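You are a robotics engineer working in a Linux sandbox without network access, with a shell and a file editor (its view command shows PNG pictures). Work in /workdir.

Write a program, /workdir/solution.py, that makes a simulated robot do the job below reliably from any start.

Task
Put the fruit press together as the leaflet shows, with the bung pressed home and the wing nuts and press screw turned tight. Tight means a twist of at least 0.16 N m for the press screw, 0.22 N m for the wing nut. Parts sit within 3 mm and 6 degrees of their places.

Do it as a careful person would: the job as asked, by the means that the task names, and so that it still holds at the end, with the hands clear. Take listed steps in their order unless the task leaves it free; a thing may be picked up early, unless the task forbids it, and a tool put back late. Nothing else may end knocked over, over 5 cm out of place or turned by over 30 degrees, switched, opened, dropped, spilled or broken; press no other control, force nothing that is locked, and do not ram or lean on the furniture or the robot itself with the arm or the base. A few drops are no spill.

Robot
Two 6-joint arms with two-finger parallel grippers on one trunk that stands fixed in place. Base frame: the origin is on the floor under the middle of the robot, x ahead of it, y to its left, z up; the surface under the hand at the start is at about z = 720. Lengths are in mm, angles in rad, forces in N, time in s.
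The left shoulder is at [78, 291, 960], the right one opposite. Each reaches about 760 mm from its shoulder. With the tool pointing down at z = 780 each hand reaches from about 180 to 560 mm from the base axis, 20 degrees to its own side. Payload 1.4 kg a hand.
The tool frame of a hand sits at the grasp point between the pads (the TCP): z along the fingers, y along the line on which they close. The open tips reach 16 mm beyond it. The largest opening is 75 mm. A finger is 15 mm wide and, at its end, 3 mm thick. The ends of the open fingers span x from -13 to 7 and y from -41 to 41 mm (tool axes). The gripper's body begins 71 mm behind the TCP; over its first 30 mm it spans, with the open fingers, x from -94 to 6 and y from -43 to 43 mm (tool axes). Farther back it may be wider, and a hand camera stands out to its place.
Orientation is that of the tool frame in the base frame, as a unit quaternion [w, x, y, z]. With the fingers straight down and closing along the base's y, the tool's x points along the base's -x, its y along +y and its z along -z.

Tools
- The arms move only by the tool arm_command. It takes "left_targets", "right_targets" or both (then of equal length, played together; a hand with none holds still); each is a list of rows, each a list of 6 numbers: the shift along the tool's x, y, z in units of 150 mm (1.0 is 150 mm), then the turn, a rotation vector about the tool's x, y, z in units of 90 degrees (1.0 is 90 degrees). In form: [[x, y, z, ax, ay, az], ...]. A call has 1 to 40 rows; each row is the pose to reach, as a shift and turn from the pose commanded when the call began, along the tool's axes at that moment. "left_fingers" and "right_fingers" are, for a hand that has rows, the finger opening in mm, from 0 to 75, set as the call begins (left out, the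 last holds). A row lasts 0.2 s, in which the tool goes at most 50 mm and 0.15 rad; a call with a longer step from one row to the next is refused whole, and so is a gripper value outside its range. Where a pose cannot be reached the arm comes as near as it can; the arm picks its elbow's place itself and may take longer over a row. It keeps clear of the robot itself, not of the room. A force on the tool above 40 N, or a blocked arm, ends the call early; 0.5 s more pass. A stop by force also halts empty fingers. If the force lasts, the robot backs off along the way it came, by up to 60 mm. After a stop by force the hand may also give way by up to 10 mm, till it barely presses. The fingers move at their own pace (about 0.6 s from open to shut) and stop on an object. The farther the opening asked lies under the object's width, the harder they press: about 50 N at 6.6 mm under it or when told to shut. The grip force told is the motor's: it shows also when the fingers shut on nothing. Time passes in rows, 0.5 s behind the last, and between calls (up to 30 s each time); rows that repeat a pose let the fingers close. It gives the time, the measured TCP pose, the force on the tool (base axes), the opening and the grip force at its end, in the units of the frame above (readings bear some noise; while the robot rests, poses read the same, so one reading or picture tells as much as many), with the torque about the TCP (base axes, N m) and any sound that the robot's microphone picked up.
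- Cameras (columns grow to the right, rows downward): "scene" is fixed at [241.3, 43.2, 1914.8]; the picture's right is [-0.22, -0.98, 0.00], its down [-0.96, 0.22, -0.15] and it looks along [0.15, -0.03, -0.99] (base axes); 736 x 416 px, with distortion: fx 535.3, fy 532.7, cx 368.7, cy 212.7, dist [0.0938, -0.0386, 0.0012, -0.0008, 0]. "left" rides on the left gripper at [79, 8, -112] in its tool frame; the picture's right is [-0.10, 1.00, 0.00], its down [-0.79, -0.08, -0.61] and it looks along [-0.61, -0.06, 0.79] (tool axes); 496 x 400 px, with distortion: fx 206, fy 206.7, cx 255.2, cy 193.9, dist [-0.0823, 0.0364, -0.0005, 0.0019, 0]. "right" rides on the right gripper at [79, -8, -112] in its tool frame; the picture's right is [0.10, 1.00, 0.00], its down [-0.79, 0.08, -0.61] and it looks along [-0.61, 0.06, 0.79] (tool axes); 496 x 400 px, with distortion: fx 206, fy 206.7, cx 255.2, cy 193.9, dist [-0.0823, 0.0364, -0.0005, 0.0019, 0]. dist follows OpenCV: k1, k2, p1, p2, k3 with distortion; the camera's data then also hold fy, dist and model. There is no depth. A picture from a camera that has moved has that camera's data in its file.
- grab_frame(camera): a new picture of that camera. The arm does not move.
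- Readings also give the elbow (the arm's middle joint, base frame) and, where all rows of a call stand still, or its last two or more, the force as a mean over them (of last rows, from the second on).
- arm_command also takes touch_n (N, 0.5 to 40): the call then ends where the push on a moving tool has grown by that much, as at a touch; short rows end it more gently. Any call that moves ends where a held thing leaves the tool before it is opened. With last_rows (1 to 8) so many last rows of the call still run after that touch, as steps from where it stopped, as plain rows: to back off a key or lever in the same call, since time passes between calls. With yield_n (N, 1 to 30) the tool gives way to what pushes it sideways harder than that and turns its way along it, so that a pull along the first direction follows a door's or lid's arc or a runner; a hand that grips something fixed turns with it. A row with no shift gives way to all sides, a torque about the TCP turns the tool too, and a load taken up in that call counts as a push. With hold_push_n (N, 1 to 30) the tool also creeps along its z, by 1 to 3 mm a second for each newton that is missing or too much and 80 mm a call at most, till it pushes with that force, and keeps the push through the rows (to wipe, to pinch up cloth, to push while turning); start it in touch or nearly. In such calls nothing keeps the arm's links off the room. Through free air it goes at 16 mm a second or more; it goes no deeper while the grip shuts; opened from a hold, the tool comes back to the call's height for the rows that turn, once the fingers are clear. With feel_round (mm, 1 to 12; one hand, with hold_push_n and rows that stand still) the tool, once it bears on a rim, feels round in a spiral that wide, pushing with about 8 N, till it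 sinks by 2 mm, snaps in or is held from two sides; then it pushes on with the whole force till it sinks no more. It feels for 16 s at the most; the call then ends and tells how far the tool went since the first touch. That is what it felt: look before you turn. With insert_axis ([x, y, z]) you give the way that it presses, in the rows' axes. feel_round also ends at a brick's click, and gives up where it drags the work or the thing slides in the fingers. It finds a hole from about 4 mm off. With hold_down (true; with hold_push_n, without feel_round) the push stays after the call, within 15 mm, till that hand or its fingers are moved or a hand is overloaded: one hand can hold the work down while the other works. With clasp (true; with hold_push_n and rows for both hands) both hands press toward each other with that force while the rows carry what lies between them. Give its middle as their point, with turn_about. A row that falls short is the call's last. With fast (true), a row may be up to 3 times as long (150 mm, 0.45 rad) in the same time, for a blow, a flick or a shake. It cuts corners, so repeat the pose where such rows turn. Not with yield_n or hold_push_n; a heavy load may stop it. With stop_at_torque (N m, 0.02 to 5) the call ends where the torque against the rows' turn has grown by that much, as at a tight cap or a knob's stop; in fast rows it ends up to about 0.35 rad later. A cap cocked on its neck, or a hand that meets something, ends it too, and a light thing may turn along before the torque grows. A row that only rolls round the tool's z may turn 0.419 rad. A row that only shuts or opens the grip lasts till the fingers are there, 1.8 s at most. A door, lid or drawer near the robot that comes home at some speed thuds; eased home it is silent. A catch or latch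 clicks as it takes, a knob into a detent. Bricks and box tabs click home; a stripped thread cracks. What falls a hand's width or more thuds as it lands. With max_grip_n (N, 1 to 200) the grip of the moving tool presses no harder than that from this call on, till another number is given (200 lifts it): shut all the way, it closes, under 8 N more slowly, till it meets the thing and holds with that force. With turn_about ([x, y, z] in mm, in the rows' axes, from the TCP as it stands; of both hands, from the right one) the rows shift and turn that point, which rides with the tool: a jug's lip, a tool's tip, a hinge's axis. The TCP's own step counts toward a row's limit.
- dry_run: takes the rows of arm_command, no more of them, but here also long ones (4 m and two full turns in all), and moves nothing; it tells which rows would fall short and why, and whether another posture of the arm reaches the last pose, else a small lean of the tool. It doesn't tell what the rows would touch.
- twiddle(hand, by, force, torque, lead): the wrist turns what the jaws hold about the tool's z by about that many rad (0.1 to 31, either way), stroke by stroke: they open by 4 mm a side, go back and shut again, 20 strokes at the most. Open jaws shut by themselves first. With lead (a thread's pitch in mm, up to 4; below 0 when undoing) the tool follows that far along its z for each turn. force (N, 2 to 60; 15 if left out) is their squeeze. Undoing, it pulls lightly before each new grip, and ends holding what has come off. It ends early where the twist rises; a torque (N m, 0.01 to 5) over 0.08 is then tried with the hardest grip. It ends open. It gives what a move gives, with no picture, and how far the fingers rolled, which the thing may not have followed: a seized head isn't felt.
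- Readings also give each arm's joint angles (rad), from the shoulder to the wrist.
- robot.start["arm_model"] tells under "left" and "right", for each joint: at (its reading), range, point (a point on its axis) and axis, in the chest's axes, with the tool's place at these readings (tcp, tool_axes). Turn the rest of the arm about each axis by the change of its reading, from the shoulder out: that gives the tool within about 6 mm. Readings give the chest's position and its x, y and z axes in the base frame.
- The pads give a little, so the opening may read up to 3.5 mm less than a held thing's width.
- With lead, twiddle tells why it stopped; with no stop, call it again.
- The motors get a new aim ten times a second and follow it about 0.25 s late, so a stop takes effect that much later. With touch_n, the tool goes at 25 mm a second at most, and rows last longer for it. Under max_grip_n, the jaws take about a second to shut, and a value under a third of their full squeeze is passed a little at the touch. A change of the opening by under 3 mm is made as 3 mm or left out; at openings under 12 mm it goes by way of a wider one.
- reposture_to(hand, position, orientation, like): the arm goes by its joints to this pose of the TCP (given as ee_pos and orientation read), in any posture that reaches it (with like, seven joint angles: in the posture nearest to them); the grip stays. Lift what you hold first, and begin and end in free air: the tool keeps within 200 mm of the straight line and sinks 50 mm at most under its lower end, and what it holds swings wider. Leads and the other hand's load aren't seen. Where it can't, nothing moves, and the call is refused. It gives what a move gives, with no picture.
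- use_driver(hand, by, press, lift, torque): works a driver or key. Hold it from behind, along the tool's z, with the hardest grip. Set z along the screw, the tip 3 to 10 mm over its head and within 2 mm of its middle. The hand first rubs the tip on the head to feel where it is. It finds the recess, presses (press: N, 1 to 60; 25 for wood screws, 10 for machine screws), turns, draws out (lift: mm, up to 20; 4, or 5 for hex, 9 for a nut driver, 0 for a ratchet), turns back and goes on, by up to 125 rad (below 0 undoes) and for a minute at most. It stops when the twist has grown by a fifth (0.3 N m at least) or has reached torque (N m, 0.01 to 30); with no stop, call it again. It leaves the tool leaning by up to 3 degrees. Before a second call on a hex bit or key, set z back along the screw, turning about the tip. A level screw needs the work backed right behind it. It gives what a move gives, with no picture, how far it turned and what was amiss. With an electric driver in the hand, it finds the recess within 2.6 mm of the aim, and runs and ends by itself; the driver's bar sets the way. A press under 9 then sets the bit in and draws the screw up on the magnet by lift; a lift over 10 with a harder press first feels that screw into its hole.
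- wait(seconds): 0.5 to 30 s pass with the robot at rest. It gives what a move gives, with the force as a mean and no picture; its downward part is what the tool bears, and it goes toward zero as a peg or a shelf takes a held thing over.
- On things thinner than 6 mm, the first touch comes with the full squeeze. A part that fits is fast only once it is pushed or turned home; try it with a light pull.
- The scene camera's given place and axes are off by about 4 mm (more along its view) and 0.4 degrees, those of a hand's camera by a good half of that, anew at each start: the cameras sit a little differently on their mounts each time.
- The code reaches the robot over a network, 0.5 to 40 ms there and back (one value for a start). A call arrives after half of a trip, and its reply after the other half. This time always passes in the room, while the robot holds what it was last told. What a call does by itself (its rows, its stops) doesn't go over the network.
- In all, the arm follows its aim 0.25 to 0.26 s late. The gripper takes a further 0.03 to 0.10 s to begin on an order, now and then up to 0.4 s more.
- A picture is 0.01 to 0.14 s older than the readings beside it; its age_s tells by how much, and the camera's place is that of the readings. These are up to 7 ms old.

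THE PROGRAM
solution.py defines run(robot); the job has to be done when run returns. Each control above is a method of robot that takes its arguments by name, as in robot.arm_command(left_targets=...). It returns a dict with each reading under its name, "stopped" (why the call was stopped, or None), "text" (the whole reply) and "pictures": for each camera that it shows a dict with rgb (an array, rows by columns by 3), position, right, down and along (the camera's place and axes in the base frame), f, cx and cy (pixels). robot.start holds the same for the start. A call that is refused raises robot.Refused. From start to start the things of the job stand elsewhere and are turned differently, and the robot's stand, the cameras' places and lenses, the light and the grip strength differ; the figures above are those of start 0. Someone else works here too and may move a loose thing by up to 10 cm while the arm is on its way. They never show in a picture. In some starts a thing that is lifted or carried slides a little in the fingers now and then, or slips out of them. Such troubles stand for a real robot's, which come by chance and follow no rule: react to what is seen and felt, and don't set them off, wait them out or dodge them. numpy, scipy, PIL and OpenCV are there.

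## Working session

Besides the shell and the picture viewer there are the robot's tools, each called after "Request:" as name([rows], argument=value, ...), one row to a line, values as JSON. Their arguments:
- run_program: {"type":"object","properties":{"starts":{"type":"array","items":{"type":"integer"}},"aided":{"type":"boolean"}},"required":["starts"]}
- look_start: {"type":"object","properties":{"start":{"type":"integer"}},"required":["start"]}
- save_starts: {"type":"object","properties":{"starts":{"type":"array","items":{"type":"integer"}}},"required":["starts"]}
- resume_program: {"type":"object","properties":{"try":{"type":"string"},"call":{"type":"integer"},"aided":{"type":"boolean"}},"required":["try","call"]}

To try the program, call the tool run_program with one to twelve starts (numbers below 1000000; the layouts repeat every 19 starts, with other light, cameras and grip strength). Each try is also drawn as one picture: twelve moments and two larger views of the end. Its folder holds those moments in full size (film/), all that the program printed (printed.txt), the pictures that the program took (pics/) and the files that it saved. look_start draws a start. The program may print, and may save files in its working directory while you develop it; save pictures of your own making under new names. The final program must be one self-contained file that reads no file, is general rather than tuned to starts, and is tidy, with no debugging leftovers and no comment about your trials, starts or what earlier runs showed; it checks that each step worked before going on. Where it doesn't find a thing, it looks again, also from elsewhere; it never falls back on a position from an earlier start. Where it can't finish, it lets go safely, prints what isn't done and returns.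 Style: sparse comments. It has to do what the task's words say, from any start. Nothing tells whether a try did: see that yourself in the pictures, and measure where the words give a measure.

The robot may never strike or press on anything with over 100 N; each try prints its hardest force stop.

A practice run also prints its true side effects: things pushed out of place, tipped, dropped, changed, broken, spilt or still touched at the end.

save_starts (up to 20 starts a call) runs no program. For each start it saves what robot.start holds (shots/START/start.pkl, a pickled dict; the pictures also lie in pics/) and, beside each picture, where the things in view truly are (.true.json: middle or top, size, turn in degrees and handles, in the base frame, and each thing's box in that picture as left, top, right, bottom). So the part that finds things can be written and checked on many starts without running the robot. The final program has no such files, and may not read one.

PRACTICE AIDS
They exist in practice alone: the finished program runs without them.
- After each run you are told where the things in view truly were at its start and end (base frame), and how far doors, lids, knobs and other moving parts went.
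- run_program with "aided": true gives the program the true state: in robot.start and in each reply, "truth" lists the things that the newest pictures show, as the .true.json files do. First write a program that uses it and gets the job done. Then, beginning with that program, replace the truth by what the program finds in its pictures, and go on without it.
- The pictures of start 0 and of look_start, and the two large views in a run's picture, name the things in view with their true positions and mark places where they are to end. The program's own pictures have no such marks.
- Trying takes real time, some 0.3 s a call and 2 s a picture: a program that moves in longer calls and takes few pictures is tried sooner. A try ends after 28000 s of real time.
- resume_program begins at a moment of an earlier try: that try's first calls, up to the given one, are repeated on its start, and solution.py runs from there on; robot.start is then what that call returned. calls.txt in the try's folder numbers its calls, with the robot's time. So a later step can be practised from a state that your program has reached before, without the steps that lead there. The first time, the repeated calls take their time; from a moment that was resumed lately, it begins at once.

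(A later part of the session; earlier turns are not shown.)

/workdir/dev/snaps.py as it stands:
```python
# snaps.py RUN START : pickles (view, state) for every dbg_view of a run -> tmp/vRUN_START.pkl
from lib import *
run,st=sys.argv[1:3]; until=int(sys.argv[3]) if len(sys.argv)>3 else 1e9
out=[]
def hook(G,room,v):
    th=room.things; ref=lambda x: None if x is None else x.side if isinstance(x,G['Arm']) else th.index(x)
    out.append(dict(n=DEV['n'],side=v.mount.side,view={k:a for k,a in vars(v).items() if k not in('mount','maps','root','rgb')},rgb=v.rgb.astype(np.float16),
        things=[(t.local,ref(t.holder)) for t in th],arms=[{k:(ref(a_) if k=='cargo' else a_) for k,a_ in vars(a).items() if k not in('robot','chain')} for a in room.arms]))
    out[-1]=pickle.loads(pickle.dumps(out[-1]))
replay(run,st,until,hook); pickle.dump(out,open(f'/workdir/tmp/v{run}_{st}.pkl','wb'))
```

```bash
cd /workdir; cat src/g_job.py src/h_carry.py
```

```text
# ---------------------------------------------------------------- looking and moving

# Tool place, heading and tilt of the left hand's first looks; the right hand's are their mirror image.
SURVEY = (((340, 400, 1000), 0, 0), ((470, 330, 1010), -25, 22), ((340, 150, 1000), 20, 0),
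          ((420, 60, 1010), -15, 28), ((330, 60, 990), -75, 5))
PARK = ((230, 520, 1010), 10, 5)


class Hands:
    def __init__(self, robot):
        self.robot = robot
        self.left, self.right = self.arms = [Arm(robot, side) for side in ("left", "right")]
        self.scene = Mount(robot.start["pictures"]["scene"])
        self.room = room = Room(self.arms)
        self.planner = Planner(room)
        self.base, self.rack, self.cage, self.beam, self.ram, self.strainer, self.block, self.bung, self.leaflet = (
            room.add(make()) for make in
            (make_base, make_rack, make_cage, make_beam, make_ram, make_strainer, make_block, make_bung, make_leaflet))
        stave, nut = make_stave(), make_nut()
        self.staves = [room.add(stave, pocket, self.rack) for pocket in POCKETS]
        self.nuts = [room.add(nut), room.add(nut)]
        self.screw = room.add(make_screw(), pose(rz(90), (0, 0, 4)), self.block)

    def view(self, picture, arm=None):
        mount = arm or self.scene
        q = arm and arm.chain.ik(camera_pose(picture) @ inv(arm.lens)) - TRAIL * arm.slack
        balls = np.vstack([other.balls(other.q, other.gap) for other in self.arms])
        eye = arm.pose @ arm.lens @ nudge(arm.errors[11:]) if arm else mount.camera(q, mount.errors)
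        balls = np.c_[carry(inv(eye), balls[:, :3]), balls[:, 3] + (1.5 if arm else 8)]
        return View(picture, mount, q, balls[np.linalg.norm(balls[:, :3], axis=1) > balls[:, 3] + 25])

    def snap(self, arm=None):
        name = arm.side if arm else "scene"
        return self.view(self.robot.grab_frame(camera=name)["pictures"][name], arm)

    def look(self, arm, at=None):
        """A picture by the hand's camera. Laid over the press and the thing, it corrects the hand's place."""
        room, view = self.room, self.snap(arm)
        if at is None:
            return view
        given, place, before, results = view.pose, at.local, at.pose, []
        seated = at.rides(self.base)
        loose = spread(0.7, 0.7, 0.2, az=0.6) if seated else spread(2, 2, 0.2, az=150 / at.part.size)
        movers = {} if at is self.base else {at: loose}
        press = room.family(self.base)
        shown = list(dict.fromkeys(press + room.family(at)))
        for coarse in (False, True):
            view.pose, at.local = given, place
            if coarse and seated:
                room.swivel(view, shown, 1.5)
            elif coarse:
                room.choose([view], at, pose(p=grid(span(5, 1), span(5, 1), span(2, 1))) @ before, 1.0)
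                level = shift(z=before[2, 3] - at.pose[2, 3])
                view.pose = level @ view.pose
                at.put(level @ at.pose, at.holder)
            room.adjust([view], movers, press, reaches=(3.5, 2.5, 1.5))
            results.append((np.prod(room.agreement([view], *shown)), view.pose, at.local))
        _, view.pose, at.local = max(results, key=lambda result: result[0])
        if seated:
            view.pose, at.local = before @ inv(at.pose) @ view.pose, place
        arm.correction = view.pose @ inv(given) @ arm.correction
        dbg("  camera", (arm.pose - inv(arm.correction) @ arm.pose)[:3, 3], np.degrees(angle_axis(arm.correction[:3, :3])), results[0][0], results[1][0], movers and at)
        return view

    def posture(self, arm, place, yaw, tilt):
        return arm.chain.ik(pose(pointing(arm.sign * yaw, tilt), np.multiply(place, [1, arm.sign, 1])))

    def park(self, arm):
        q = self.posture(arm, *PARK)
        if np.abs(arm.q - q).max() > 0.1:
            arm.sweep(self.planner.route(arm, q, arm.gap))

    def travel(self, arm, q, fingers=None):
        for other in self.arms:
            if other is not arm:
                self.park(other)
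        arm.correction = np.eye(4)
        arm.sweep(self.planner.route(arm, q, max(arm.gap, fingers or 0)), fingers=fingers, rest=2)

    def survey(self):
        """Finds all things, and with them the errors of the arms and cameras."""
        room = self.room
        views = [self.view(self.robot.start["pictures"]["scene"])]
        for arm in self.arms:
            arm.sweep([self.posture(arm, *PARK)])
        views.append(self.snap())
        large = [self.base, self.rack, self.cage, self.beam, self.ram, self.strainer, self.block]
        shots = {}
        for arm in self.arms:
            shots[arm] = []
            for place in SURVEY:
                arm.sweep([self.posture(arm, *place)], fingers=75, rest=2)
                shots[arm].append(self.snap(arm))
            arm.sweep([self.posture(arm, (380, 300, 1030), 0, 15), self.posture(arm, *PARK)])
        for _ in range(3):
            for thing in large:
                if not thing.found:
                    room.search(views, thing)
            for arm in self.arms:
                views += self.align(arm, shots[arm], views, [thing for thing in large if thing.found])
            if all(thing.found for thing in large) and not any(shots.values()):
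                break
        if not (self.base.found and all(arm.aligned for arm in self.arms)):
            raise Failed("the press was not found")
        self.find_leaflet(views)
        for thing in large:
            if thing is not self.base and not (thing.found and room.search(views, thing, around(thing.middle, 75))):
                room.search(views, thing)
        room.adjust(views, {thing: spread(5, 5, 0.3, az=2) for thing in large if thing.found}, learn=True)
        sides = [self.base.pose @ pose(rz(yaw)) for yaw in (0, 180)]
        self.base.put(min(sides, key=lambda M: room.shade(views, carry(M, [DRAIN, 0, FLOOR - 2]))))
        for thing in (*self.nuts, self.bung):
            room.search(views, thing, least=0.33)
        dbg("SURVEY", self)
        return views

    def find_leaflet(self, views):
        middle = self.base.pose[:2, 3] + [190, 150]
        self.leaflet.put(on_table(*middle))
        for half, step, blur in (((130, 260, 18), (14, 14, 4.5), 3.0), ((14, 14, 4), (3, 3, 1), 1.0)):
            x, y, yaw = grid(*map(span, half, step)).T
            poses = self.leaflet.pose @ pose(rz(yaw), np.c_[x, y, 0 * x])
            self.room.choose(self.room.best_views(views, carry(self.leaflet.pose, [50, 0, 110]), 20, 2) + views[1:2],
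                             self.leaflet, poses, blur)
        self.room.adjust(views, {self.leaflet: spread(5, 5, az=2)})
        dbg("leaflet", self.leaflet, self.room.agreement(views, self.leaflet))

    def align(self, arm, shots, views, things):
        """Takes from shots those that can be laid over the things, and returns them."""
        room, good = self.room, []
        marks = [member for thing in things for member in room.family(thing)]
        for view in sorted(shots, key=lambda view: -len(room.outline(view, marks)[0])):
            guide = good or [other for other in views if other.mount is arm]
            errors, doubt = arm.errors, arm.doubt
            if guide:
                room.adjust(guide, {}, marks, reaches=(1.5,), learn=True)
            view.pose = arm.camera(view.q, arm.errors)
            arm.errors, arm.doubt = errors, doubt
            room.swivel(view, marks, 3.5 if guide else 8.0)
            room.adjust([view], {}, marks, reaches=(5, 4, 3, 2))
            fits = np.array([room.agreement([view], thing) for thing in things])
            dbg("  align", arm.side, fits[:, 0] @ fits[:, 1] / (fits[:, 1].sum() + 30), fits.T)
            if fits[:, 0] @ fits[:, 1] / (fits[:, 1].sum() + 30) > 0.42:
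                good.append(view)
                shots.remove(view)
                arm.aligned = True
        if good:
            room.adjust(views + good, {thing: spread(5, 5, 0.3, az=2) for thing in things}, marks)
        return good

    def vantage(self, point, distances, apart_from=None):
        """Takes a hand to where its camera sees the point well, and returns that arm."""
        options, probes = [], point + np.r_[at_height(ngon(14, 5), 3), [8 * UP]]
        things = [thing for thing in self.room.known() if np.linalg.norm(thing.middle - point) > 5]
        yaw, tilt, distance = grid(np.arange(-120, 121, 20), np.arange(-25, 46, 10), distances).T
        for arm in self.arms:
            tools = pose(pointing(yaw, tilt), point) @ pose(p=-arm.lens[:3, 3] - np.outer(distance, [-0.25, 0, 0.97]))
            stack = arm.solve(tools, exact=False)
            cost = distance / 60 + np.abs(tilt + 10) / 30 + 0.2 * np.abs(stack - arm.q).sum(1)
            usable = arm.chain.margin(stack) > 0.15
            options += [(price, arm, q) for price, q in zip(cost[usable], stack[usable])]
        for _, arm, q in sorted(options, key=lambda option: option[0]):
            eye = arm.camera(q, arm.errors)[:3, 3]
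            fresh = apart_from is None or np.linalg.norm(eye - apart_from) > 80
            if fresh and self.planner.clearance(arm, q, arm.gap) > 20 and not self.room.hidden(eye, probes, things).any():
                self.travel(arm, q)
                return arm
        return None

    def lost(self):
        return [thing for thing in self.room.things if thing.local is None and thing is not self.leaflet]

    def find(self):
        """Looks for the things without a place, from one side after another."""
        refuted = []
        for view in self.lookouts() if self.lost() else ():
            for thing in self.lost():
                if self.discover(view, thing, refuted):
                    place = thing.middle
                    dbg("FIND?", thing)
                    if not self.confirm(view, thing):
                        refuted.append(place)
                        thing.local = thing.holder = None
                dbg("FIND", thing)
            dbg_view(self.room, view)
            if not self.lost():
                return
        if self.lost():
            raise Failed(f"the {self.lost()[0].part.name} was not found")

    def discover(self, view, thing, refuted):
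        room, areas = self.room, [(WORK_AREA, TABLE, 0.45)]
        if thing.last_seen is not None:
            local, holder = thing.last_place
            if isinstance(holder, Thing) and holder.found:
                thing.local, thing.holder = local, holder
                doubted = any(np.linalg.norm(thing.middle - place) < 5 for place in refuted)
                if not doubted and room.merit([view], thing) > 0.45:
                    return True
            thing.local = thing.holder = None
            areas.insert(0, (around(thing.last_seen, 140), TABLE, 0.36))
            if thing.part.size < 55:
                areas.append((around(self.base.middle, 85), TABLE + FLOOR, 0.45))
        return any(room.search([view], thing, *area, refuted) for area in areas)

    def confirm(self, view, thing):
        """Takes a second, closer look at a thing that was found."""
        arm = self.vantage(thing.middle, np.array([140, 190, 250]) + thing.part.size, view.eye)
        if arm is None:
            return True
        view = self.look(arm, thing.holder)
        dbg_view(self.room, view)
        if thing.holder:
            return self.room.merit([view], thing) > 0.33
        level = TABLE + FLOOR * (carry(thing.pose, thing.part.corners)[:, 2].min() > TABLE + FLOOR / 2)
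        return self.room.search([view], thing, around(thing.middle, 30 + thing.part.size / 2), level, 0.33)

    def lookouts(self):
        """Pictures from where the hands are, from above, and then of what is still unseen of the table."""
        x0, x1, y0, y1 = WORK_AREA
        cells = at_height(grid(np.arange(x0 + 40, x1, 20), np.arange(y0 + 60, y1, 20)), TABLE + FLOOR + 4)
        wanted = np.ones(len(cells))
        for thing in self.lost():
            if thing.last_seen is not None:
                wanted += 30 * np.exp(-(np.linalg.norm((cells - thing.last_seen)[:, :2], axis=1) / 130) ** 4)
        near = np.linalg.norm(cells[:, None] - cells, axis=2) < 70
        for arm in self.arms:
            yield self.look(arm)
        yield self.snap()
        for _ in range(14):
            centre = np.argmax(wanted * (near @ wanted))
            wanted[centre] = 0
            arm = self.vantage(cells[centre], (230, 290, 350))
            if arm:
                view = self.look(arm)
                wanted[(np.linalg.norm(cells - view.eye, axis=1) < 380) & ~self.room.covered(view, cells)] *= 0.15
                yield view


# ---------------------------------------------------------------- taking and putting

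HOVER = 8.0
HAND_EDGE = np.array([[8, 0, 16], [-5, 0, 16], [-94, 0, -48.0]])


class Carrier(Hands):
    def spot(self, arm, thing):
        """Looks at a thing that is to be taken, and at its neighbours."""
        room, root = self.room, thing.holder or thing
        view = self.look(arm, root)
        if thing.holder:
            room.adjust([view], {thing: spread(0.7, 0.7, 0.5, 1.5, 1.5, 2)}, reaches=(2, 1.5))
        elif thing.part.alike:
            room.refine([view], thing)
        fit, count = room.agreement([view], thing)
        dbg("  spot", thing, fit, count, room.tint([view], thing))
        dbg_view(room, view)
        place = thing.middle
        for other in room.known():
            if other.holder is None and other not in (self.base, self.leaflet):
                if np.linalg.norm(other.middle - place) < 130 + other.part.size and room.absent(view, other):
                    dbg("  absent", other)
                    other.lose()
        if thing.found and count > 20 and fit < 0.25:
            thing.lose()
        if self.lost():
            raise Failed(f"the {self.lost()[0].part.name} is not where it was")

    def clear_above(self, thing, tool):
        """By how much the tool must rise to have its fingers just above the thing."""
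        top = carry(thing.pose, thing.part.corners)[:, 2].max()
        return float(np.clip(top + 10 - carry(tool, HAND_EDGE)[:, 2].min(), 10, 45))

    def grip(self, arm, thing, grasp, width, tolerance=5):
        rise, opening = Stop(thing.pose).rise, width + 14
        self.travel(arm, arm.solve(shift(z=rise) @ thing.pose @ grasp), opening)
        close = self.clear_above(thing, thing.pose @ grasp)
        for height in (close, 0):
            planned = thing.pose @ grasp
            self.spot(arm, thing)
            goal = thing.pose @ grasp
            if np.abs(displacement(planned, goal) * np.repeat([1, 30], 3)).max() > 10:
                raise Failed(f"the {thing.part.name} lies otherwise")
            if not height:
                arm.settle(shift(z=close) @ goal, 1.2, (0, 0, 10))
            arm.line(shift(z=height) @ goal, 20 if height else 8, free=bool(height))
        arm.settle(goal, 1.0, (0, 0, 10), 2, free=False)
        dbg("  at grasp", arm.miss(goal))
        error = offset(inv(arm.pose) @ goal) * [1, 0, 1, 0, 1, 0]
        arm.relax(0)
        dbg("  gap", arm.gap, width)
        if arm.gap < 3 or not -tolerance < arm.gap - width < 2.5:
            arm.fingers(opening)
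            raise Failed(f"the {thing.part.name} was missed")
        thing.holder, thing.local, arm.cargo = arm, nudge(error) @ inv(grasp), thing

    def take(self, arm, thing, grasp, width, tolerance=5):
        aside, rise = self.planner.way_out(thing), Stop(thing.pose).rise
        self.grip(arm, thing, grasp, width, tolerance)
        if aside.any():
            dbg("  aside", aside)
            arm.line(pose(p=aside) @ arm.pose, 8, free=False)
        arm.line(shift(z=rise) @ arm.pose, 15, free=False)

    def shove(self, thing):
        """Takes a thing that can't be taken properly by any hold to a better place."""
        small = thing.part.size < 30
        stops = self.planner.free_places(thing, self.arms) if small else self.planner.roomier(thing)
        plan = stops and self.planner.plan(thing, stops, (), self.arms, rough=True)
        if not plan:
            raise Failed(f"no way to take the {thing.part.name}")
        _, arm, grasp, width, stop = plan
        if small:
            self.take(arm, thing, grasp, width, width)
            self.travel(arm, arm.solve(shift(z=stop.rise) @ stop.where @ inv(thing.local)))
        else:
            self.grip(arm, thing, grasp, width)
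        arm.line(stop.where @ inv(thing.local), 10, free=False)
        self.release(arm, stop)
        thing.lose()
        self.find()

    def inspect(self, arm, view):
        """Fits the held thing to the view. It may have slid in the fingers."""
        room, thing = self.room, arm.cargo
        before, results = thing.local, []
        drop, swing = grid(np.arange(-3, 14, 1.0), span(30, 1.5)).T
        down = unit(-arm.pose[2, :3] * [1, 0, 1])
        for slides in (None, pose(ry(swing), np.outer(drop, down))):
            thing.local = before
            if slides is not None:
                room.choose([view], thing, arm.pose @ slides @ before, 1.0)
            room.adjust([view], {thing: spread_about(arm.pose, thing.pose, x=1.2, y=1, z=1.2, ax=1, ay=4, az=1)})
            results.append((*room.agreement([view], thing), thing.local))
        fit, count, thing.local = results[int(results[1][0] > 1.15 * results[0][0] + 0.03)]
        dbg("  in hand", offset(thing.local @ inv(before)) * np.repeat([1, 57.3], 3), results[0][0], results[1][0], count)
        dbg_view(room, view)

    def sight(self, arm, stop):
        """Looks at the held thing and its place together; gives the tool's pose that puts it there."""
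        self.inspect(arm, self.look(arm, stop.on))
        return stop.where @ inv(arm.cargo.local)

    def approach(self, arm, stop):
        """Brings the held thing to just above the place where it enters."""
        top, above = shift(z=stop.rise) @ stop.where @ inv(arm.cargo.local), shift(z=stop.entry + HOVER)
        self.travel(arm, arm.solve(top if stop.peek is None else pose(p=stop.peek) @ top))
        goal = self.sight(arm, stop)
        if stop.peek is not None:
            arm.line(shift(z=stop.rise) @ goal, 12)
        arm.line(above @ goal, 12)
        for _ in range(3 if stop.on else 0):
            goal = self.sight(arm, stop)
            if arm.miss(above @ goal, arm.foot)[2] > HOVER - 2:
                arm.line(shift(z=HOVER + 4) @ arm.pose, 8, free=False)
            dbg("  off", arm.miss(above @ goal, arm.foot))
            near = np.linalg.norm(arm.miss(goal, arm.foot)[:2]) < 4
            arm.settle(above @ goal, 0.7, arm.foot)
            if near:
                break
        dbg("  settled", arm.miss(above @ goal, arm.foot))
        return goal

    def wiggle(self, arm, goal, radius, push=2.0):
        """Takes the foot of the held thing round a circle, bearing down lightly."""
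        turns = np.linspace(0, 2 * np.pi, 9)[:-1]
        circle = radius * np.c_[np.cos(turns), np.sin(turns), 0 * turns]
        arm.follow(arm.solve(pose(p=np.r_[circle, 0.6 * circle, [[0, 0, 0]]]) @ goal), (arm.foot, -push * UP), False)

    def lower(self, arm, goal, entry):
        """Lowers the held thing into its place, feeling round where it catches."""
        radii, drift = [1.2, 2, 2, 3, 3, 4, 2.5, 1.5], np.zeros(3)
        left = -arm.miss(goal, arm.foot)[2]
        while left > 2.5:
            if np.linalg.norm(arm.miss(goal, arm.foot)[:2]) > 7:
                raise Failed(f"the {arm.cargo.part.name} went astray")
            height = max(left - (HOVER + 6 if left > entry else 22), -2)
            arm.line(pose(p=drift + height * UP) @ goal, 5 if left > entry else 8, free=False)
            left = -arm.miss(goal, arm.foot)[2]
            dbg("  lower", height, arm.miss(goal, arm.foot), arm.force)
            caught = left
            while left > max(height, 0) + 3.2 and left > caught - 4:
                if not radii:
                    raise Failed(f"the {arm.cargo.part.name} doesn't go in")
                if left > entry - 4:
                    drift[:2] = np.clip(drift + 0.6 * arm.miss(goal, arm.foot), -6, 6)[:2]
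                self.wiggle(arm, pose(p=drift + max(left - 4, -2) * UP) @ goal, radii.pop(0))
                left = -arm.miss(goal, arm.foot)[2]
                dbg("  wiggle", arm.miss(goal, arm.foot), arm.force)
            if height < 0 and left < 3.2:
                return
            drift[:] = 0

    def release(self, arm, stop):
        thing = arm.cargo
        arm.relax()
        arm.cargo = None
        thing.put(stop.where if stop.lands is None else stop.lands, stop.on)
        arm.fingers(arm.gap + stop.spare + 1.5)
        top = shift(z=stop.rise) @ arm.pose
        arm.line(shift(z=self.clear_above(thing, arm.pose) + 8) @ arm.pose, 8, free=False)
        if stop.on:
            self.check(self.look(arm, stop.on), thing, stop.entry)
        arm.line(top, 20, free=False)

    def bring(self, thing, goals, middles=(), taste=None):
        """Carries the thing to just above one of the goals, if need be putting it down to take it anew."""
        for _ in range(6):
            plan = self.planner.plan(thing, goals, middles, self.arms, taste)
            if plan is None and thing.holder is None:
                self.shove(thing)
                continue
            if plan is None:
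                raise Failed(f"no way to carry the {thing.part.name}")
            _, arm, grasp, width, stop = plan
            if arm.cargo is None:
                self.take(arm, thing, grasp, width)
            goal = self.approach(arm, stop)
            if stop in goals:
                return arm, stop, goal
            self.lower(arm, goal, stop.entry)
            self.release(arm, stop)
        raise Failed(f"the {thing.part.name} can't be taken the right way")

    def place(self, thing, goals, middles=(), taste=None):
        arm, stop, goal = self.bring(thing, goals, middles, taste)
        self.lower(arm, goal, stop.entry)
        self.release(arm, stop)

    def check(self, view, thing, entry):
        """Makes sure that a thing sits in its place and not above it."""
        room, seat, results = self.room, thing.pose, []
        for heights in ([0], np.arange(5, entry + 12, 1.5)):
            room.choose([view], thing, pose(p=np.outer(heights, UP)) @ seat, 1.0)
            room.adjust([view], {thing: spread(0.7, 0.7, 1.5, 1.5, 1.5, 1)})
            fit, count = room.agreement([view], thing)
            results.append((fit, count, thing.pose))
            dbg("PLACED", thing, offset(inv(seat) @ thing.pose) * np.repeat([1, 57.3], 3), *room.agreement([view], thing))
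            thing.put(seat, thing.holder)
        dbg_view(room, view)
        fit, count, where = results[int(results[1][0] > 1.15 * results[0][0] + 3 / (results[0][1] + 1))]
        if fit < 0.3 and count > 15:
            thing.lose()
            raise Failed(f"the {thing.part.name} is not in its place")
        if where[2, 3] > seat[2, 3] + 4:
            thing.put(where, thing.holder)
            raise Failed(f"the {thing.part.name} is not seated")

    def withdraw(self):
        """After a mishap: takes the hands straight up, with what they still hold."""
        for arm in self.arms:
            low = carry(arm.pose, HAND_EDGE)[:, 2].min()
            if arm.cargo and arm.gap < 3:
                arm.cargo.lose()
                arm.cargo = None
            if arm.cargo:
                low = min(low, carry(arm.cargo.pose, arm.cargo.part.corners)[:, 2].min())
            if low < ABOVE_ALL - 10:
                arm.line(shift(z=ABOVE_ALL - low) @ arm.pose, 15, free=False)

    def attempt(self, step, *details):
        for tries_left in range(6, -1, -1):
            try:
                self.withdraw()
                self.find()
                return step(*details)
            except Failed as why:
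                dbg("FAILED", why)
                if not tries_left:
                    raise
```

```bash
cd /workdir; cat src/i_turn.py src/j_steps.py dev/debug.py; for f in exp/e1.py exp/e5.py exp/e6.py exp/e8.py; do echo "#### $f"; cat $f; done
```

```text
# ---------------------------------------------------------------- turning

TIP = np.array([2.5, 0, 11.0])
TIGHT = 0.5
CRANK, BAR = 33.0, 92.4


def clockwise(point, deg, pitch=0.0):
    """The motion of a right-hand thread that stands upright at the point."""
    return pose(rz(-deg), point - np.multiply.outer(deg, UP) * pitch / 360) @ pose(p=-point)


class Turner(Carrier):
    def captive(self, arm):
        """Whether the foot of the held thing is kept from going to and fro."""
        here, places = arm.pose, []
        for way in (5, -5):
            arm.follow([arm.solve(here @ shift(y=way))], free=False, rest=2)
            places.append(carry(arm.pose, arm.foot))
        dbg("  play", places[0] - places[1])
        return np.linalg.norm(places[0] - places[1]) < 4.5

    def enter(self, arm, stop, goal):
        """Sets the held thing into a narrow seat, feeling for it in a spiral with the lightest touch."""
        share = np.linspace(0, 1, 36)
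        for radius in (2.0, 3.0, 4.0, 3.0, 5.0):
            mouth = shift(z=stop.entry) @ goal
            arm.line(shift(z=-3) @ mouth, 4, free=False)
            dbg("  down", arm.miss(mouth, arm.foot))
            if arm.miss(mouth, arm.foot)[2] < 4:
                centre = np.clip(0.5 * arm.miss(mouth, arm.foot), -2, 2) * [1, 1, 0]
                spiral = rz(1260 * share) @ [radius, 0, 0] * np.sqrt(share)[:, None] - np.outer(3 + 2 * share, UP)
                arm.follow(arm.solve(pose(p=centre + spiral) @ mouth), free=False)
                dbg("  felt", arm.miss(mouth, arm.foot))
            self.wiggle(arm, shift(z=-7) @ mouth, 1.5, 2.0)
            dbg("  pushed", arm.miss(mouth, arm.foot))
            depth = arm.miss(mouth, arm.foot)[2]
            if depth > 8 or depth > 1.5 and self.captive(arm):
                arm.line(goal, 6, free=False)
                self.wiggle(arm, goal, 1.0, 3.0)
                dbg("  home", arm.miss(mouth, arm.foot))
                return
            arm.line(shift(z=HOVER) @ mouth, 6, free=False)
            goal = self.sight(arm, stop)
            arm.settle(shift(z=stop.entry + HOVER) @ goal, 0.7, arm.foot)
        raise Failed(f"the {arm.cargo.part.name} doesn't go in")

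    def gauge(self, arm, thing, turns=(0,), doubt=2.0):
        """Finds how a part stands on its thread, trying these turns from where it is believed."""
        room, view, first, results = self.room, self.look(arm, self.base), thing.pose, []
        for yaw in turns:
            thing.put(first @ pose(rz(yaw)), thing.holder)
            spins, heights = grid(span(6, 3) if len(turns) > 1 else [0], span(doubt, 0.8)).T
            room.choose([view], thing, thing.pose @ pose(rz(spins), np.outer(heights, UP)), 1.0)
            room.adjust([view], {thing: spread(z=1.5, az=3)}, reaches=(2, 1.5))
            results.append((room.agreement([view], thing)[0], thing.local))
        fit, thing.local = max(results, key=lambda result: result[0])
        dbg("  gauge", thing, fit, room.tint([view], thing))
        dbg_view(room, view)
        return fit

    def stroke_room(self, arm, tools, axis):
        """How far clockwise the arm can turn these tool poses about the axis."""
        paths = clockwise(axis, np.arange(0, 181, 7.5)) @ tools[:, None]
        margins = arm.chain.margin(arm.solve(np.array([paths, shift(z=15) @ paths]), exact=False)).min(0)
        return np.cumprod(margins > 0.1, 1)[:, 1:].sum(1) * 7.5

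    def purchase(self, thing):
        """The hold on a part on its thread that gives the longest stroke: arm, grasp and width."""
        options, tilts = [], np.arange(15, 46, 5.0)
        for arm, (frame, width), flip in itertools.product(self.arms, thing.part.twists, (0, 180)):
            grasps = frame @ pose(pointing(flip, tilts)) @ pose(p=-TIP)
            angles = self.stroke_room(arm, thing.pose @ grasps, thing.pose[:3, 3])
            far = np.linalg.norm(arm.pose[:3, 3] - thing.middle) > 150
            options += [(angle - tilt / 2 - 25 * far, arm, grasp, width) for angle, tilt, grasp in zip(angles, tilts, grasps)]
        return max(options, key=lambda option: option[0])[1:]

    def stroke(self, arm, thing, step, push):
        """Turns the gripped part as far as the arm can, step by step. Tells the twist felt after each."""
        first, axis, gap, twists = arm.pose, thing.pose[:3, 3], arm.gap, []
        reach = self.stroke_room(arm, first[None], axis)[0]
        for begin in np.arange(0, reach, step):
            end = min(begin + step, reach)
            path = clockwise(axis, np.linspace(begin, end, int((end - begin) / 7.6) + 2)[1:], thing.part.pitch) @ first
            arm.follow(arm.solve(path), (TIP, -push * UP), False)
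            twists.append(arm.torque[2])
            dbg("  twist", end, arm.torque[2], np.degrees(displacement(arm.pose, path[-1])[5]), arm.gap)
            if arm.torque[2] > TIGHT or abs(arm.gap - gap) > 1.5:
                break
        turned = -heading(arm.pose[:3, :3] @ first[:3, :3].T @ [1, 0, 0]) % 360
        thing.put(clockwise(axis, turned if turned < 270 else 0, thing.part.pitch) @ thing.pose, thing.holder)
        return twists

    def wind(self, nut, seat):
        """Turns a nut down to the seat's height and tight, taking it by the tips and by the hub in turn."""
        for count in range(60):
            arm, grasp, width = self.purchase(nut)
            above = shift(z=12) @ nut.pose @ grasp
            dbg("STROKE", arm, tilt_of(above), width)
            if np.linalg.norm(arm.miss(above)) > 40:
                self.travel(arm, arm.solve(shift(z=20) @ above), 62)
            else:
                back = wrap(heading(above[:3, 1]) - heading(arm.pose[:3, 1]) - 90) + 90
                arm.sweep(arm.solve(clockwise(nut.middle, back * np.linspace(0.9, 0, 10)) @ above))
            self.gauge(arm, nut)
            arm.line(nut.pose @ grasp, 8, free=False)
            arm.settle(nut.pose @ grasp, 1.5, TIP, 2, free=False)
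            arm.relax(0)
            dbg("  gap", arm.gap, arm.miss(nut.pose @ grasp, TIP))
            left = nut.pose[2, 3] - seat
            twists = self.stroke(arm, nut, 180 if left > 1.3 else 12, 3.0 * (count < 4)) if abs(arm.gap + 1 - width) < 3 else []
            arm.relax(62)
            if twists and max(twists) > TIGHT and left < 2:
                return arm.line(shift(z=40) @ arm.pose, 10, free=False)
        raise Failed("the wing nut doesn't get tight")

    def crank_attitude(self, centre):
        """The arm and the turn of its hand with which the closed fingertips go round the centre best."""
        ring = centre + np.vstack([at_height(ngon(CRANK + 10, 6), z) for z in (-10, 10)])
        yaw, tilt = grid(np.arange(-90, 91, 10), np.arange(15, 66, 5)).T
        options = []
        for arm in self.arms:
            stack = arm.solve(pose(pointing(yaw, tilt)[:, None], ring) @ pose(p=-TIP), exact=False)
            margin = arm.chain.margin(stack).min(1)
            cost = tilt / 10 + 15 * np.maximum(0.35 - margin, 0) ** 2 + 0.5 * np.abs(stack[:, 0, 4] - np.pi / 2)
            options += [(cost[k], arm, pointing(yaw[k], tilt[k])) for k in np.flatnonzero(margin > 0.08)]
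        if not options:
            raise Failed("the screw is out of reach")
        return min(options, key=lambda option: option[0])[1:]

    def crank(self, screw, seat):
        """Turns the screw down to the seat's height and tight, with the closed fingertips on its bar."""
        def tip_at(angle, height):
            return pose(R, centre + rz(angle) @ [CRANK, 0, 0] + np.multiply.outer(height + BAR - 7, UP)) @ pose(p=-TIP)

        force, arm = 1.0, None
        for _ in range(16):
            other, R = self.crank_attitude(carry(screw.pose, BAR * UP))
            centre = (screw.pose[:3, 3] + 6 * R[:, 2]) * [1, 1, 0]
            near = heading(-R[:, 2])
            above = pose(p=-20 * unit(R[:, 2] * [1, 1, 0]) + 28 * UP) @ tip_at(near, screw.pose[2, 3])
            if other is arm:
                arm.line(above, 20)
            else:
                arm = other
                self.travel(arm, arm.solve(above), 0)
            self.gauge(arm, screw, np.arange(0, 180, 15), 4)
            angle, height = near + wrap(heading(screw.pose[:3, 0]) + 90 - near, 180), screw.pose[2, 3]
            dbg("CRANK", arm, tilt_of(pose(R)), angle, height - seat)
            arm.line(tip_at(angle, height + 28), 20)
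            arm.line(tip_at(angle, height), 10)
            stop = max(height - 12, seat + 2) if height > seat + 4 else height - 4
            while height > stop and force < 9:
                step = 180 if height > seat + 3 and force < 4 else 20
                angles = angle - np.linspace(0, step, step // 20 + 1)[1:]
                heights = height - (angle - angles) * screw.part.pitch / 360
                path, pushes = tip_at(angles, heights), force * rz(angles) @ [0, -1, 0]
                arm.follow(arm.solve(path), (TIP, pushes), False)
                lag = wrap(heading(carry(arm.pose, TIP) - centre) - angles[-1])
                give = arm.chain.jacobian(arm.q, carry(arm.pose, TIP))[:3].T @ rz(angles[-1]) @ [0, -1, 0]
                force = max(force + 0.7 * np.radians(lag) * CRANK / (1e-3 * give ** 2 @ (1 / STIFFNESS)), 0.5)
                dbg("  crank", wrap(angles[-1]), heights[-1] - seat, "lag", lag, "force", force, arm.miss(path[-1], TIP), np.linalg.norm((carry(arm.pose, TIP) - screw.pose[:3, 3])[:2]), arm.force)
                angle, height = angles[-1] + lag, heights[-1] + lag * screw.part.pitch / 360
            arm.relax()
            arm.line(tip_at(angle + 15, height + 28), 10, free=False)
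            screw.put(shift(z=height - screw.pose[2, 3]) @ screw.pose, screw.holder)
            if force >= 9:
                return
        raise Failed("the press screw doesn't get tight")


# ---------------------------------------------------------------- the leaflet's steps

def upright_hand(arm, tools):
    return np.maximum(np.degrees(np.arccos(np.clip(-tools[:, 2, 2], -1, 1))) - 45, 0) / 15


class Job(Turner):
    def fit_strainer(self):
        self.place(self.strainer, [Stop(pose(rz(yaw), (0, 0, FLOOR)), self.base, 18) for yaw in (0, 120, 240)])

    def fit_cage(self):
        self.place(self.cage, [Stop(pose(rz(yaw), (0, 0, FLOOR)), self.base, 20) for yaw in (90, -90)])

    def slot_order(self):
        """The slots that take a stave by its narrow sides come first, while there is room beside them."""
        way = unit((self.cage.middle - self.right.chain.shoulder)[:2])
        along = [(self.cage.pose @ slot)[:2, 0] @ way for slot in SLOTS]
        return [SLOTS[k] for k in np.argsort([-abs(a) - 0.01 * a for a in along])]

    def fit_stave(self, slot):
        seat = self.cage.pose @ slot
        goals = [Stop(shift(z=drop) @ slot @ pose(rz(yaw)), self.cage, 72 - drop, seat @ pose(rz(yaw)), cost, 6)
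                 for drop, cost in ((0, 0), (8, 0.3), (18, 1.5)) for yaw in (0, 180)]
        loose = [stave for stave in self.staves if stave.holder is not self.cage]
        pockets = [Stop(pocket, self.rack, 25) for pocket in POCKETS
                   if all(np.linalg.norm((self.rack.pose @ pocket - stave.pose)[:3, 3]) > 15 for stave in loose)]
        loose = [stave for stave in loose if stave.holder is not self.rack][:1] or loose
        dbg("SLOT", heading(seat[:3, 0]))
        dbg_quiet(True)
        for middles in ([], pockets):
            plans = [self.planner.plan(stave, goals, middles, self.arms, upright_hand) for stave in loose]
            costs = [plan[0] if plan else NO_WAY for plan in plans]
            if min(costs) < 4.6:
                break
        dbg_quiet(False)
        far = [np.linalg.norm(stave.middle - self.right.chain.shoulder) for stave in loose]
        self.place(loose[np.argmin(costs - 0.004 * np.array(far))], goals, pockets, upright_hand)

    def fit_ram(self):
        self.place(self.ram, [Stop(pose(rz(yaw), (0, 0, FLOOR + 20)), self.base, 78) for yaw in (0, 120, 240)])

    def fit_beam(self):
        self.place(self.beam, [Stop(pose(rz(yaw), (0, 0, SHOULDER)), self.base, 30, peek=(-45, 0, 0)) for yaw in (90, -90)])

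    def fit_nut(self, side):
        stud = carry(self.base.pose, [0, side * POST, STUD_TOP])
        nut = min(self.nuts, key=lambda nut: np.linalg.norm(nut.middle - stud) + NO_WAY * (nut.holder is self.base and np.linalg.norm(nut.middle - stud) > 30))
        if nut.holder is not self.base:
            goals = [Stop(pose(rz(yaw), (0, side * POST, STUD_TOP - 7)), self.base, 7) for yaw in range(0, 360, 15)]
            arm, stop, goal = self.bring(nut, goals, self.planner.free_places(nut, self.arms))
            self.enter(arm, stop, goal)
            self.release(arm, stop)
        self.wind(nut, TABLE + BEAM_TOP)

    def fit_screw(self):
        if self.screw.holder is not self.base:
            goals = [Stop(pose(rz(yaw), (0, 0, SHOULDER - 10.5)), self.base, 36.5) for yaw in range(0, 360, 15)]
            arm, stop, goal = self.bring(self.screw, goals, (), upright_hand)
            self.enter(arm, stop, goal)
            self.release(arm, stop)
            dbg("SAVE screw"); save_state(self, "screw.pkl")
        self.crank(self.screw, TABLE + FLOOR + 108)


import pickle, time, os, sys
np.set_printoptions(precision=2, suppress=True, linewidth=200)
DEV = dict(n=0, calls=0, t=0.0, live=True)
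def fmt(a):
    if isinstance(a, (float, np.floating)): return "%.2f" % a
    if isinstance(a, np.ndarray) and a.shape == (4, 4): return "[%.1f %.1f %.1f yaw %.1f slant %.1f]" % (*a[:3, 3], heading(a[:3, 0]), slant(a))
    if isinstance(a, np.ndarray): return str(a).replace("\n", "")
    if isinstance(a, Thing): return a.part.name + (fmt(a.pose) if a.found else "[?]")
    if isinstance(a, Arm): return a.side
    if isinstance(a, Hands): return " ".join(fmt(t) for t in a.room.things if t.part.name != "stave") + "".join("\n  %s %s" % (m.side, fmt(m.errors * np.repeat([1, 57.3, 1, 57.3], [3, 8, 3, 3]))) for m in a.arms)
    return str(a)
def dbg_quiet(on): DEV['quiet'] = on
def dbg(*a):
    if DEV.get('quiet'): return
    print("%d/%d %.0f" % (DEV["calls"], DEV["n"], DEV["t"]), *map(fmt, a), flush=True, file=DEV.get("log") or sys.stdout)
def overlay(room, v, sc=2, at=None, half=40, text="", things=None, balls=False):
    im = cv2.resize(v.rgb[:, :, ::-1].clip(0, 255).astype(np.uint8), None, fx=sc, fy=sc, interpolation=cv2.INTER_CUBIC)
    P = room.outline(v, room.known() if things is None else things)[0]
    for p in (v.project(P) + .5) * sc - .5: cv2.circle(im, tuple(np.round(p * 8).astype(int)), 6 if sc < 3 else 8, (0, 255, 0), -1, cv2.LINE_AA, 3)
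    if balls:
        for b in v.balls:
            if b[2] > 20: cv2.circle(im, tuple(((v.project(carry(v.pose, b[:3])) + .5) * sc).astype(int)), int(b[3] / b[2] * v.focal[0] * sc), (255, 200, 0), 1)
    if at is not None: im = cv2.getRectSubPix(im, (2 * half * sc, 2 * half * sc), tuple((v.project(np.array(at, float)) + .5) * sc))
    if v.mount.side != "scene": im = im[::-1, ::-1]
    im = np.ascontiguousarray(im); cv2.putText(im, str(text), (3, 18), 0, .6, (0, 255, 255), 1); return im
def dbg_view(room, v, text=""):
    cv2.imwrite(DEV.get("dir", ".") + "/o%03d.jpg" % getattr(v, "n", DEV["n"]), overlay(room, v, 3, text="%d %s" % (getattr(v, "n", DEV["n"]), text)), [1, 88])
class Tap:
    """Records every call and reply, for replay."""
    def __init__(s, robot):
        s.robot, s.start, s.Refused = robot, robot.start, robot.Refused
        DEV["log"] = open("log.txt", "w")
        s.f = open("tape.pkl", "wb"); pickle.dump(robot.start, s.f)
    def __getattr__(s, name):
        def call(**k):
            r = getattr(s.robot, name)(**k)
            DEV["calls"] += 1; DEV["n"] += name == "grab_frame"; DEV["t"] = r.get("time", DEV["t"])
            keep = dict(r) if name == "grab_frame" else {a: b for a, b in r.items() if a != "pictures"}
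            pickle.dump((name, k, keep), s.f); s.f.flush()
            if r.get("stopped") or any("reach" in a for a in r): dbg("STOPPED", r.get("stopped"), [b for a, b in r.items() if "reach" in a])
            snd = [(a, b) for a, b in r.items() if "sound" in a or "heard" in a]
            if snd: dbg("SOUND", snd)
            return r
        return call
def tilt_of(M): return "(hd %.0f tilt %.0f)" % (heading(np.cross(M[:3, 1], UP)), np.degrees(np.arctan2(M[2, 0], -M[2, 2]) * -1))
def save_state(h, name):
    th = h.room.things; ref = lambda x: None if x is None else x.side if isinstance(x, Arm) else th.index(x)
    pickle.dump(dict(things=[(t.local, ref(t.holder)) for t in th], scene=(h.scene.errors, h.scene.doubt), dev={k: DEV[k] for k in ("n", "calls", "t")},
        arms=[{k: (ref(v) if k == "cargo" else v) for k, v in vars(a).items() if k not in ("robot", "chain")} for a in h.arms],
        extra={k: v for k, v in vars(h).items() if k in ("spots",)}), open(name, "wb"))
def load_state(h, name):
    S = pickle.load(open(name, "rb")); th = h.room.things
    ref = lambda x: None if x is None else getattr(h, x) if isinstance(x, str) else th[x]
    for t, (l, o) in zip(th, S["things"]): t.local, t.holder = l, ref(o)
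    h.scene.errors, h.scene.doubt = S["scene"]; DEV.update(S["dev"]); vars(h).update(S["extra"])
    for a, d in zip(h.arms, S["arms"]): vars(a).update(d); a.cargo = ref(a.cargo)
def dbg_weigh(a, path, travelled, free):
    if a.cargo and free and travelled[1:4].all():
        u = a.strain(path, carry(a.cargo.local, a.cargo.part.middle), UP)[-1]; s = (path[-1] - a.q + a.sag) * travelled
        dbg("  weigh", a.cargo.part.name, a.cargo.part.weight + u @ s / (u @ u), "short", np.degrees(path[-1] - a.q), "sag", np.degrees(a.sag))
def resume(robot, origin, state=None):
    """origin: folder of the try that began at the start; state: pickle path."""
    t = Tap(robot)
    if "arm_model" not in t.start or "pictures" not in t.start or len(t.start["pictures"]) < 3:
        t.start = pickle.load(open('/workdir/runs/%s/tape.pkl' % origin, 'rb'))
        t.f.seek(0); t.f.truncate(); pickle.dump(t.start, t.f)
    h = Job(t); load_state(h, '/workdir/runs/' + state); return h
#### exp/e1.py
def run(robot):
    h=Job(Tap(robot)); h.survey(); save_state(h,'survey.pkl')
    try:
        h.attempt(h.fit_strainer); h.attempt(h.fit_cage); dbg('SAVE cage'); save_state(h,'cage.pkl')
        for slot in h.slot_order(): h.attempt(h.fit_stave,slot)
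        h.attempt(h.fit_ram); h.attempt(h.fit_beam); dbg('SAVE beam'); save_state(h,'beam.pkl')
    except Failed as e: print(e)
#### exp/e5.py

def run(robot):
    h=resume(robot,'024_start15','024_start15/beam.pkl')
    for side in (1,-1):
        h.attempt(h.fit_nut,side); dbg('SAVE nut',side); save_state(h,'nut%d.pkl'%side)
#### exp/e6.py

def run(robot):
    h=resume(robot,'024_start15','032_start15/s24.pkl'); arm=h.left
    arm.relax(62); arm.line(shift(z=45)@arm.pose,10,free=False)
    h.attempt(h.fit_screw); save_state(h,'end.pkl')
#### exp/e8.py

def run(robot):
    h=resume(robot,'024_start15','024_start15/survey.pkl'); b=h.base; bung=h.bung
    seat=shift(DRAIN,0,FLOOR-7.2)
    goals=[Stop(seat@pose(rz(yaw)),b,7.2) for yaw in (0,120,240)]
    arm,stop,goal=h.bring(bung,goals,h.planner.free_places(bung,h.arms))
    dbg('SAVE hover'); save_state(h,'hover.pkl')
    mouth=shift(z=7.2)@goal
    arm.line(shift(z=-3)@mouth,4,free=False); dbg('down',arm.miss(mouth,arm.foot)); h.sight(arm,stop); dbg('seen',arm.miss(shift(z=7.2)@stop.where@inv(bung.local),arm.foot))
    h.wiggle(arm,shift(z=-5)@mouth,2,0.5); dbg('wiggled',arm.miss(mouth,arm.foot))
    h.wiggle(arm,shift(z=-7)@mouth,1.5,2); dbg('wiggled',arm.miss(mouth,arm.foot))
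    h.captive(arm)
    for f in (2,4,6,8,11,14,17,20,23,26):
        arm.follow([arm.solve(goal)]*2,(arm.foot,-f*UP),False,rest=2); dbg('push',f,arm.miss(mouth,arm.foot),slant(bung.pose),arm.force)
    for f in (18,10,3): arm.follow([arm.solve(goal)],(arm.foot,-f*UP),False)
    dbg('eased',arm.miss(mouth,arm.foot))
    h.release(arm,stop)
```

```bash
cd /workdir; cat L; grep -h SOUND runs/*/log.txt | cut -d' ' -f3- | sort | uniq -c; W=150 ./L 033 15 0 | grep -v 'weigh\|camera' | cut -d' ' -f1,2,3- | sed -n '1,200p' | awk 'NR>20' | cut -c1-130 | head -120
```

```text
#!/bin/bash
f=$(ls -d /workdir/runs/$(printf %03d $1)_start$2*| head -1)/log.txt
if [ -n "$4" ]; then sed -n "/$3/,/$4/p" $f; else sed -n "/${3:-SURVEY}/,\$p" $f; fi | cut -c1-${W:-170}
      1 SOUND [('heard', 'snap')]
      1 SOUND [('heard', 'thud')]
```

```bash
cd /workdir; cat dev/lib.py | head -120; cat dev/ed.py; ls runs | tr '\n' ' ' | cut -c1-3000; df -h /workdir | tail -1; du -sh runs
```

```text
import sys,glob,pickle,os,time
os.environ['OMP_NUM_THREADS']=os.environ['OPENBLAS_NUM_THREADS']='1'
for f in sorted(glob.glob('/workdir/src/*.py'))+['/workdir/dev/debug.py']: exec(compile(open(f).read(),f,'exec'))
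DEV['dir']='/workdir/tmp'
def sheet(ims,cols,name='a'):
    h=max(i.shape[0] for i in ims); w=max(i.shape[1] for i in ims)
    ims=[np.pad(i,((0,h-i.shape[0]),(0,w-i.shape[1]),(0,0))) for i in ims]
    while len(ims)%cols: ims.append(ims[0]*0)
    cv2.imwrite(f'/workdir/tmp/{name}.png',np.vstack([np.hstack(ims[i:i+cols]) for i in range(0,len(ims),cols)]))
class End(BaseException): pass
def folder(run,start='*'): return glob.glob(f'/workdir/runs/{int(run):03d}_start{start}')[0]
class Replay:
    class Refused(Exception): pass
    def __init__(s,run,start='*',until=1e9):
        s.f=open(folder(run,start)+'/tape.pkl','rb'); s.start=pickle.load(s.f); s.until=until; DEV.update(n=0,calls=0,t=0.)
    def __getattr__(s,name):
        def call(**k):
            if DEV['calls']>=s.until: raise End('until')
            try: n,_,r=pickle.load(s.f)
            except EOFError: raise End('tape out')
            if n!=name: raise End(f'diverged at {DEV["calls"]}: {name} for {n}')
            DEV['calls']+=1; DEV['n']+=name=='grab_frame'; DEV['t']=r.get('time',DEV['t']); return r
        return call
def tape(run,start='*'):
    f=open(folder(run,start)+'/tape.pkl','rb'); out=[('start',{},pickle.load(f))]
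    while True:
        try: out.append(pickle.load(f))
        except EOFError: return out
def plot(curves,w=260,h=260,dots=True,title=''):
    im=np.full((h,w,3),255,np.uint8); A=np.vstack([np.c_[x,y] for x,y in curves]); lo,hi=A.min(0),A.max(0); hi=hi+1e-6
    f=lambda x,y: np.int32((np.c_[x,y]-lo)/(hi-lo)*[w-20,-(h-34)]+[10,h-16])
    if lo[1]<0<hi[1]: cv2.polylines(im,[f([lo[0],hi[0]],[0,0])],False,(200,200,200))
    for (x,y),c in zip(curves,itertools.cycle([(200,0,0),(0,0,220),(0,150,0),(0,150,200),(150,0,150),(0,0,0)])):
        if dots!='only': cv2.polylines(im,[f(x,y)],False,c,1,cv2.LINE_AA)
        if dots:
            for p in f(x,y): cv2.circle(im,tuple(p),1,c,-1)
    cv2.putText(im,'%s y %.2f..%.2f'%(title,lo[1],hi[1]),(2,12),0,.4,(0,0,0)); cv2.putText(im,'x %.2f..%.2f'%(lo[0],hi[0]),(2,h-3),0,.4,(0,0,0)); return im
import io,contextlib,types
def replay(run,st,until=1e9,hook=None):
    """Runs the run's own solution.py on its tape; returns its module namespace with ['H']."""
    G={}; exec(compile(open(folder(run,st)+'/solution.py').read(),'sol','exec'),G)
    R=Replay(run,st,until); G['DEV']=DEV; DEV['log']=io.StringIO(); G['Tap']=lambda r:r; G['save_state']=lambda h,*a:G.update(H=h)
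    G['dbg_view']=lambda room,v,text='': hook and hook(G,room,v)
    try: G['run'](R)
    except End as e: print('replay end:',e)
    DEV['log']=None; return G
def job(run,st,name=None):
    h=Job(Replay(run,st))
    if name: load_state(h,name if '/' in name else folder(run,st)+'/'+name+'.pkl')
    return h
def snaps(run,st):
    """Yields (n, job, view) with the state as it was at each dbg_view."""
    f=f'/workdir/tmp/v{run}_{st}.pkl'
    if not os.path.exists(f): os.system(f'cd /workdir/dev; python3 snaps.py {run} {st} >/dev/null')
    h=job(run,st); th=h.room.things; ref=lambda x: None if x is None else getattr(h,x) if isinstance(x,str) else th[x]
    for s in pickle.load(open(f,'rb')):
        for t,(l,o) in zip(th,s['things']): t.local,t.holder=l,ref(o)
        for a,d in zip(h.arms,s['arms']): vars(a).update(d); a.cargo=ref(a.cargo)
        v=View.__new__(View); vars(v).update(s['view']); v.mount=getattr(h,s['side']); v.maps={}; v.rgb=s['rgb'].astype(np.float32); v.root=np.sqrt(v.rgb+10); v.n=s['n']
        yield s['n'],h,v
RUNS={s:r for r,ss in ((22,(0,1,3,4,5,6)),(23,(7,8,9,10,11,13)),(24,(14,15,16,17,18)),(21,(2,12))) for s in ss}
def assemble(h):
    b=h.base; h.strainer.put(b.pose@shift(z=FLOOR),b); h.cage.put(b.pose@pose(rz(90),(0,0,FLOOR)),b)
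    for s,slot in zip(h.staves,SLOTS): s.put(h.cage.pose@slot,h.cage)
    h.ram.put(b.pose@shift(z=FLOOR+20),b); h.beam.put(b.pose@pose(rz(90),(0,0,SHOULDER)),b); h.bung.put(b.pose@shift(DRAIN,0,FLOOR-7.2),b)
def topview(h,x=(250,780),y=(-480,330),sc=.55,text='',extra=()):
    im=np.full((int((x[1]-x[0])*sc),int((y[1]-y[0])*sc),3),235,np.uint8)
    f=lambda P: np.int32(np.c_[(y[1]-P[:,1])*sc,(x[1]-P[:,0])*sc]*8)
    col=dict(steel=(170,170,170),cream=(255,60,60),brown=(60,90,130),wood=(90,170,220),red=(40,40,200),brass=(0,160,0),black=(0,0,0))
    S=[(carry(t.pose,s),t) for t in h.room.known() for s in t.part.solids]
    for P,t in sorted(S,key=lambda a:a[0][:,2].max()+1000*(a[1].part.size<30)):
        c=col[t.part.colour] if t is not h.leaflet else (200,220,220)
        if t is h.base and P[:,2].max()<TABLE+18: c=(120,120,200)
        if t is h.base and P[:,2].max()>TABLE+36: c=(70,70,70)
        if t is h.base and 18<P[:,2].max()-TABLE<27: cv2.polylines(im,[cv2.convexHull(f(P))],True,c,1,cv2.LINE_AA,3); continue
        cv2.fillConvexPoly(im,cv2.convexHull(f(P)),c,cv2.LINE_AA,3)
    for P,c in extra: cv2.polylines(im,[f(np.array(P))],False,c,1,cv2.LINE_AA,3)
    cv2.putText(im,str(text),(3,16),0,.6,(0,0,0),2); return im
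def sub(f,a,b,n=1):
    s=open('/workdir/src/'+f).read(); assert s.count(a)>=1,(f,a); open('/workdir/src/'+f,'w').write(s.replace(a,b,n))
def swap(f,start,end,new):
    s=open('/workdir/src/'+f).read(); a=s.index(start); b=s.index(end,a+1) if end else len(s); open('/workdir/src/'+f,'w').write(s[:a]+new+s[b:])
002_start1 003_start0 004_start0 005_start1 006_start1 007_start1 008_start10 008_start12 008_start13 008_start2 008_start3 008_start4 008_start5 008_start7 008_start8 008_start9 009_start3 010_start9 011_start10 011_start2 011_start7 011_start8 012_start2 013_start8 014_start2 015_start2 016_start2 017_start2 018_start2 018_start7 019_start12 019_start2 020_start3 020_start6 020_start9 021_start12 021_start2 022_start0 022_start1 022_start3 022_start4 022_start5 022_start6 023_start10 023_start11 023_start13 023_start7 023_start8 023_start9 024_start14 024_start15 024_start16 024_start17 024_start18 025_start15 026_start15 027_start15 028_start15 029_start15 030_start15 031_start15 032_start15 033_start15 034_start15 035_start15 036_start15 037_start15 038_start15 039_start15 040_start15 
/dev/vda        252G  3.5G   78G   5% /
1.9G	runs
```

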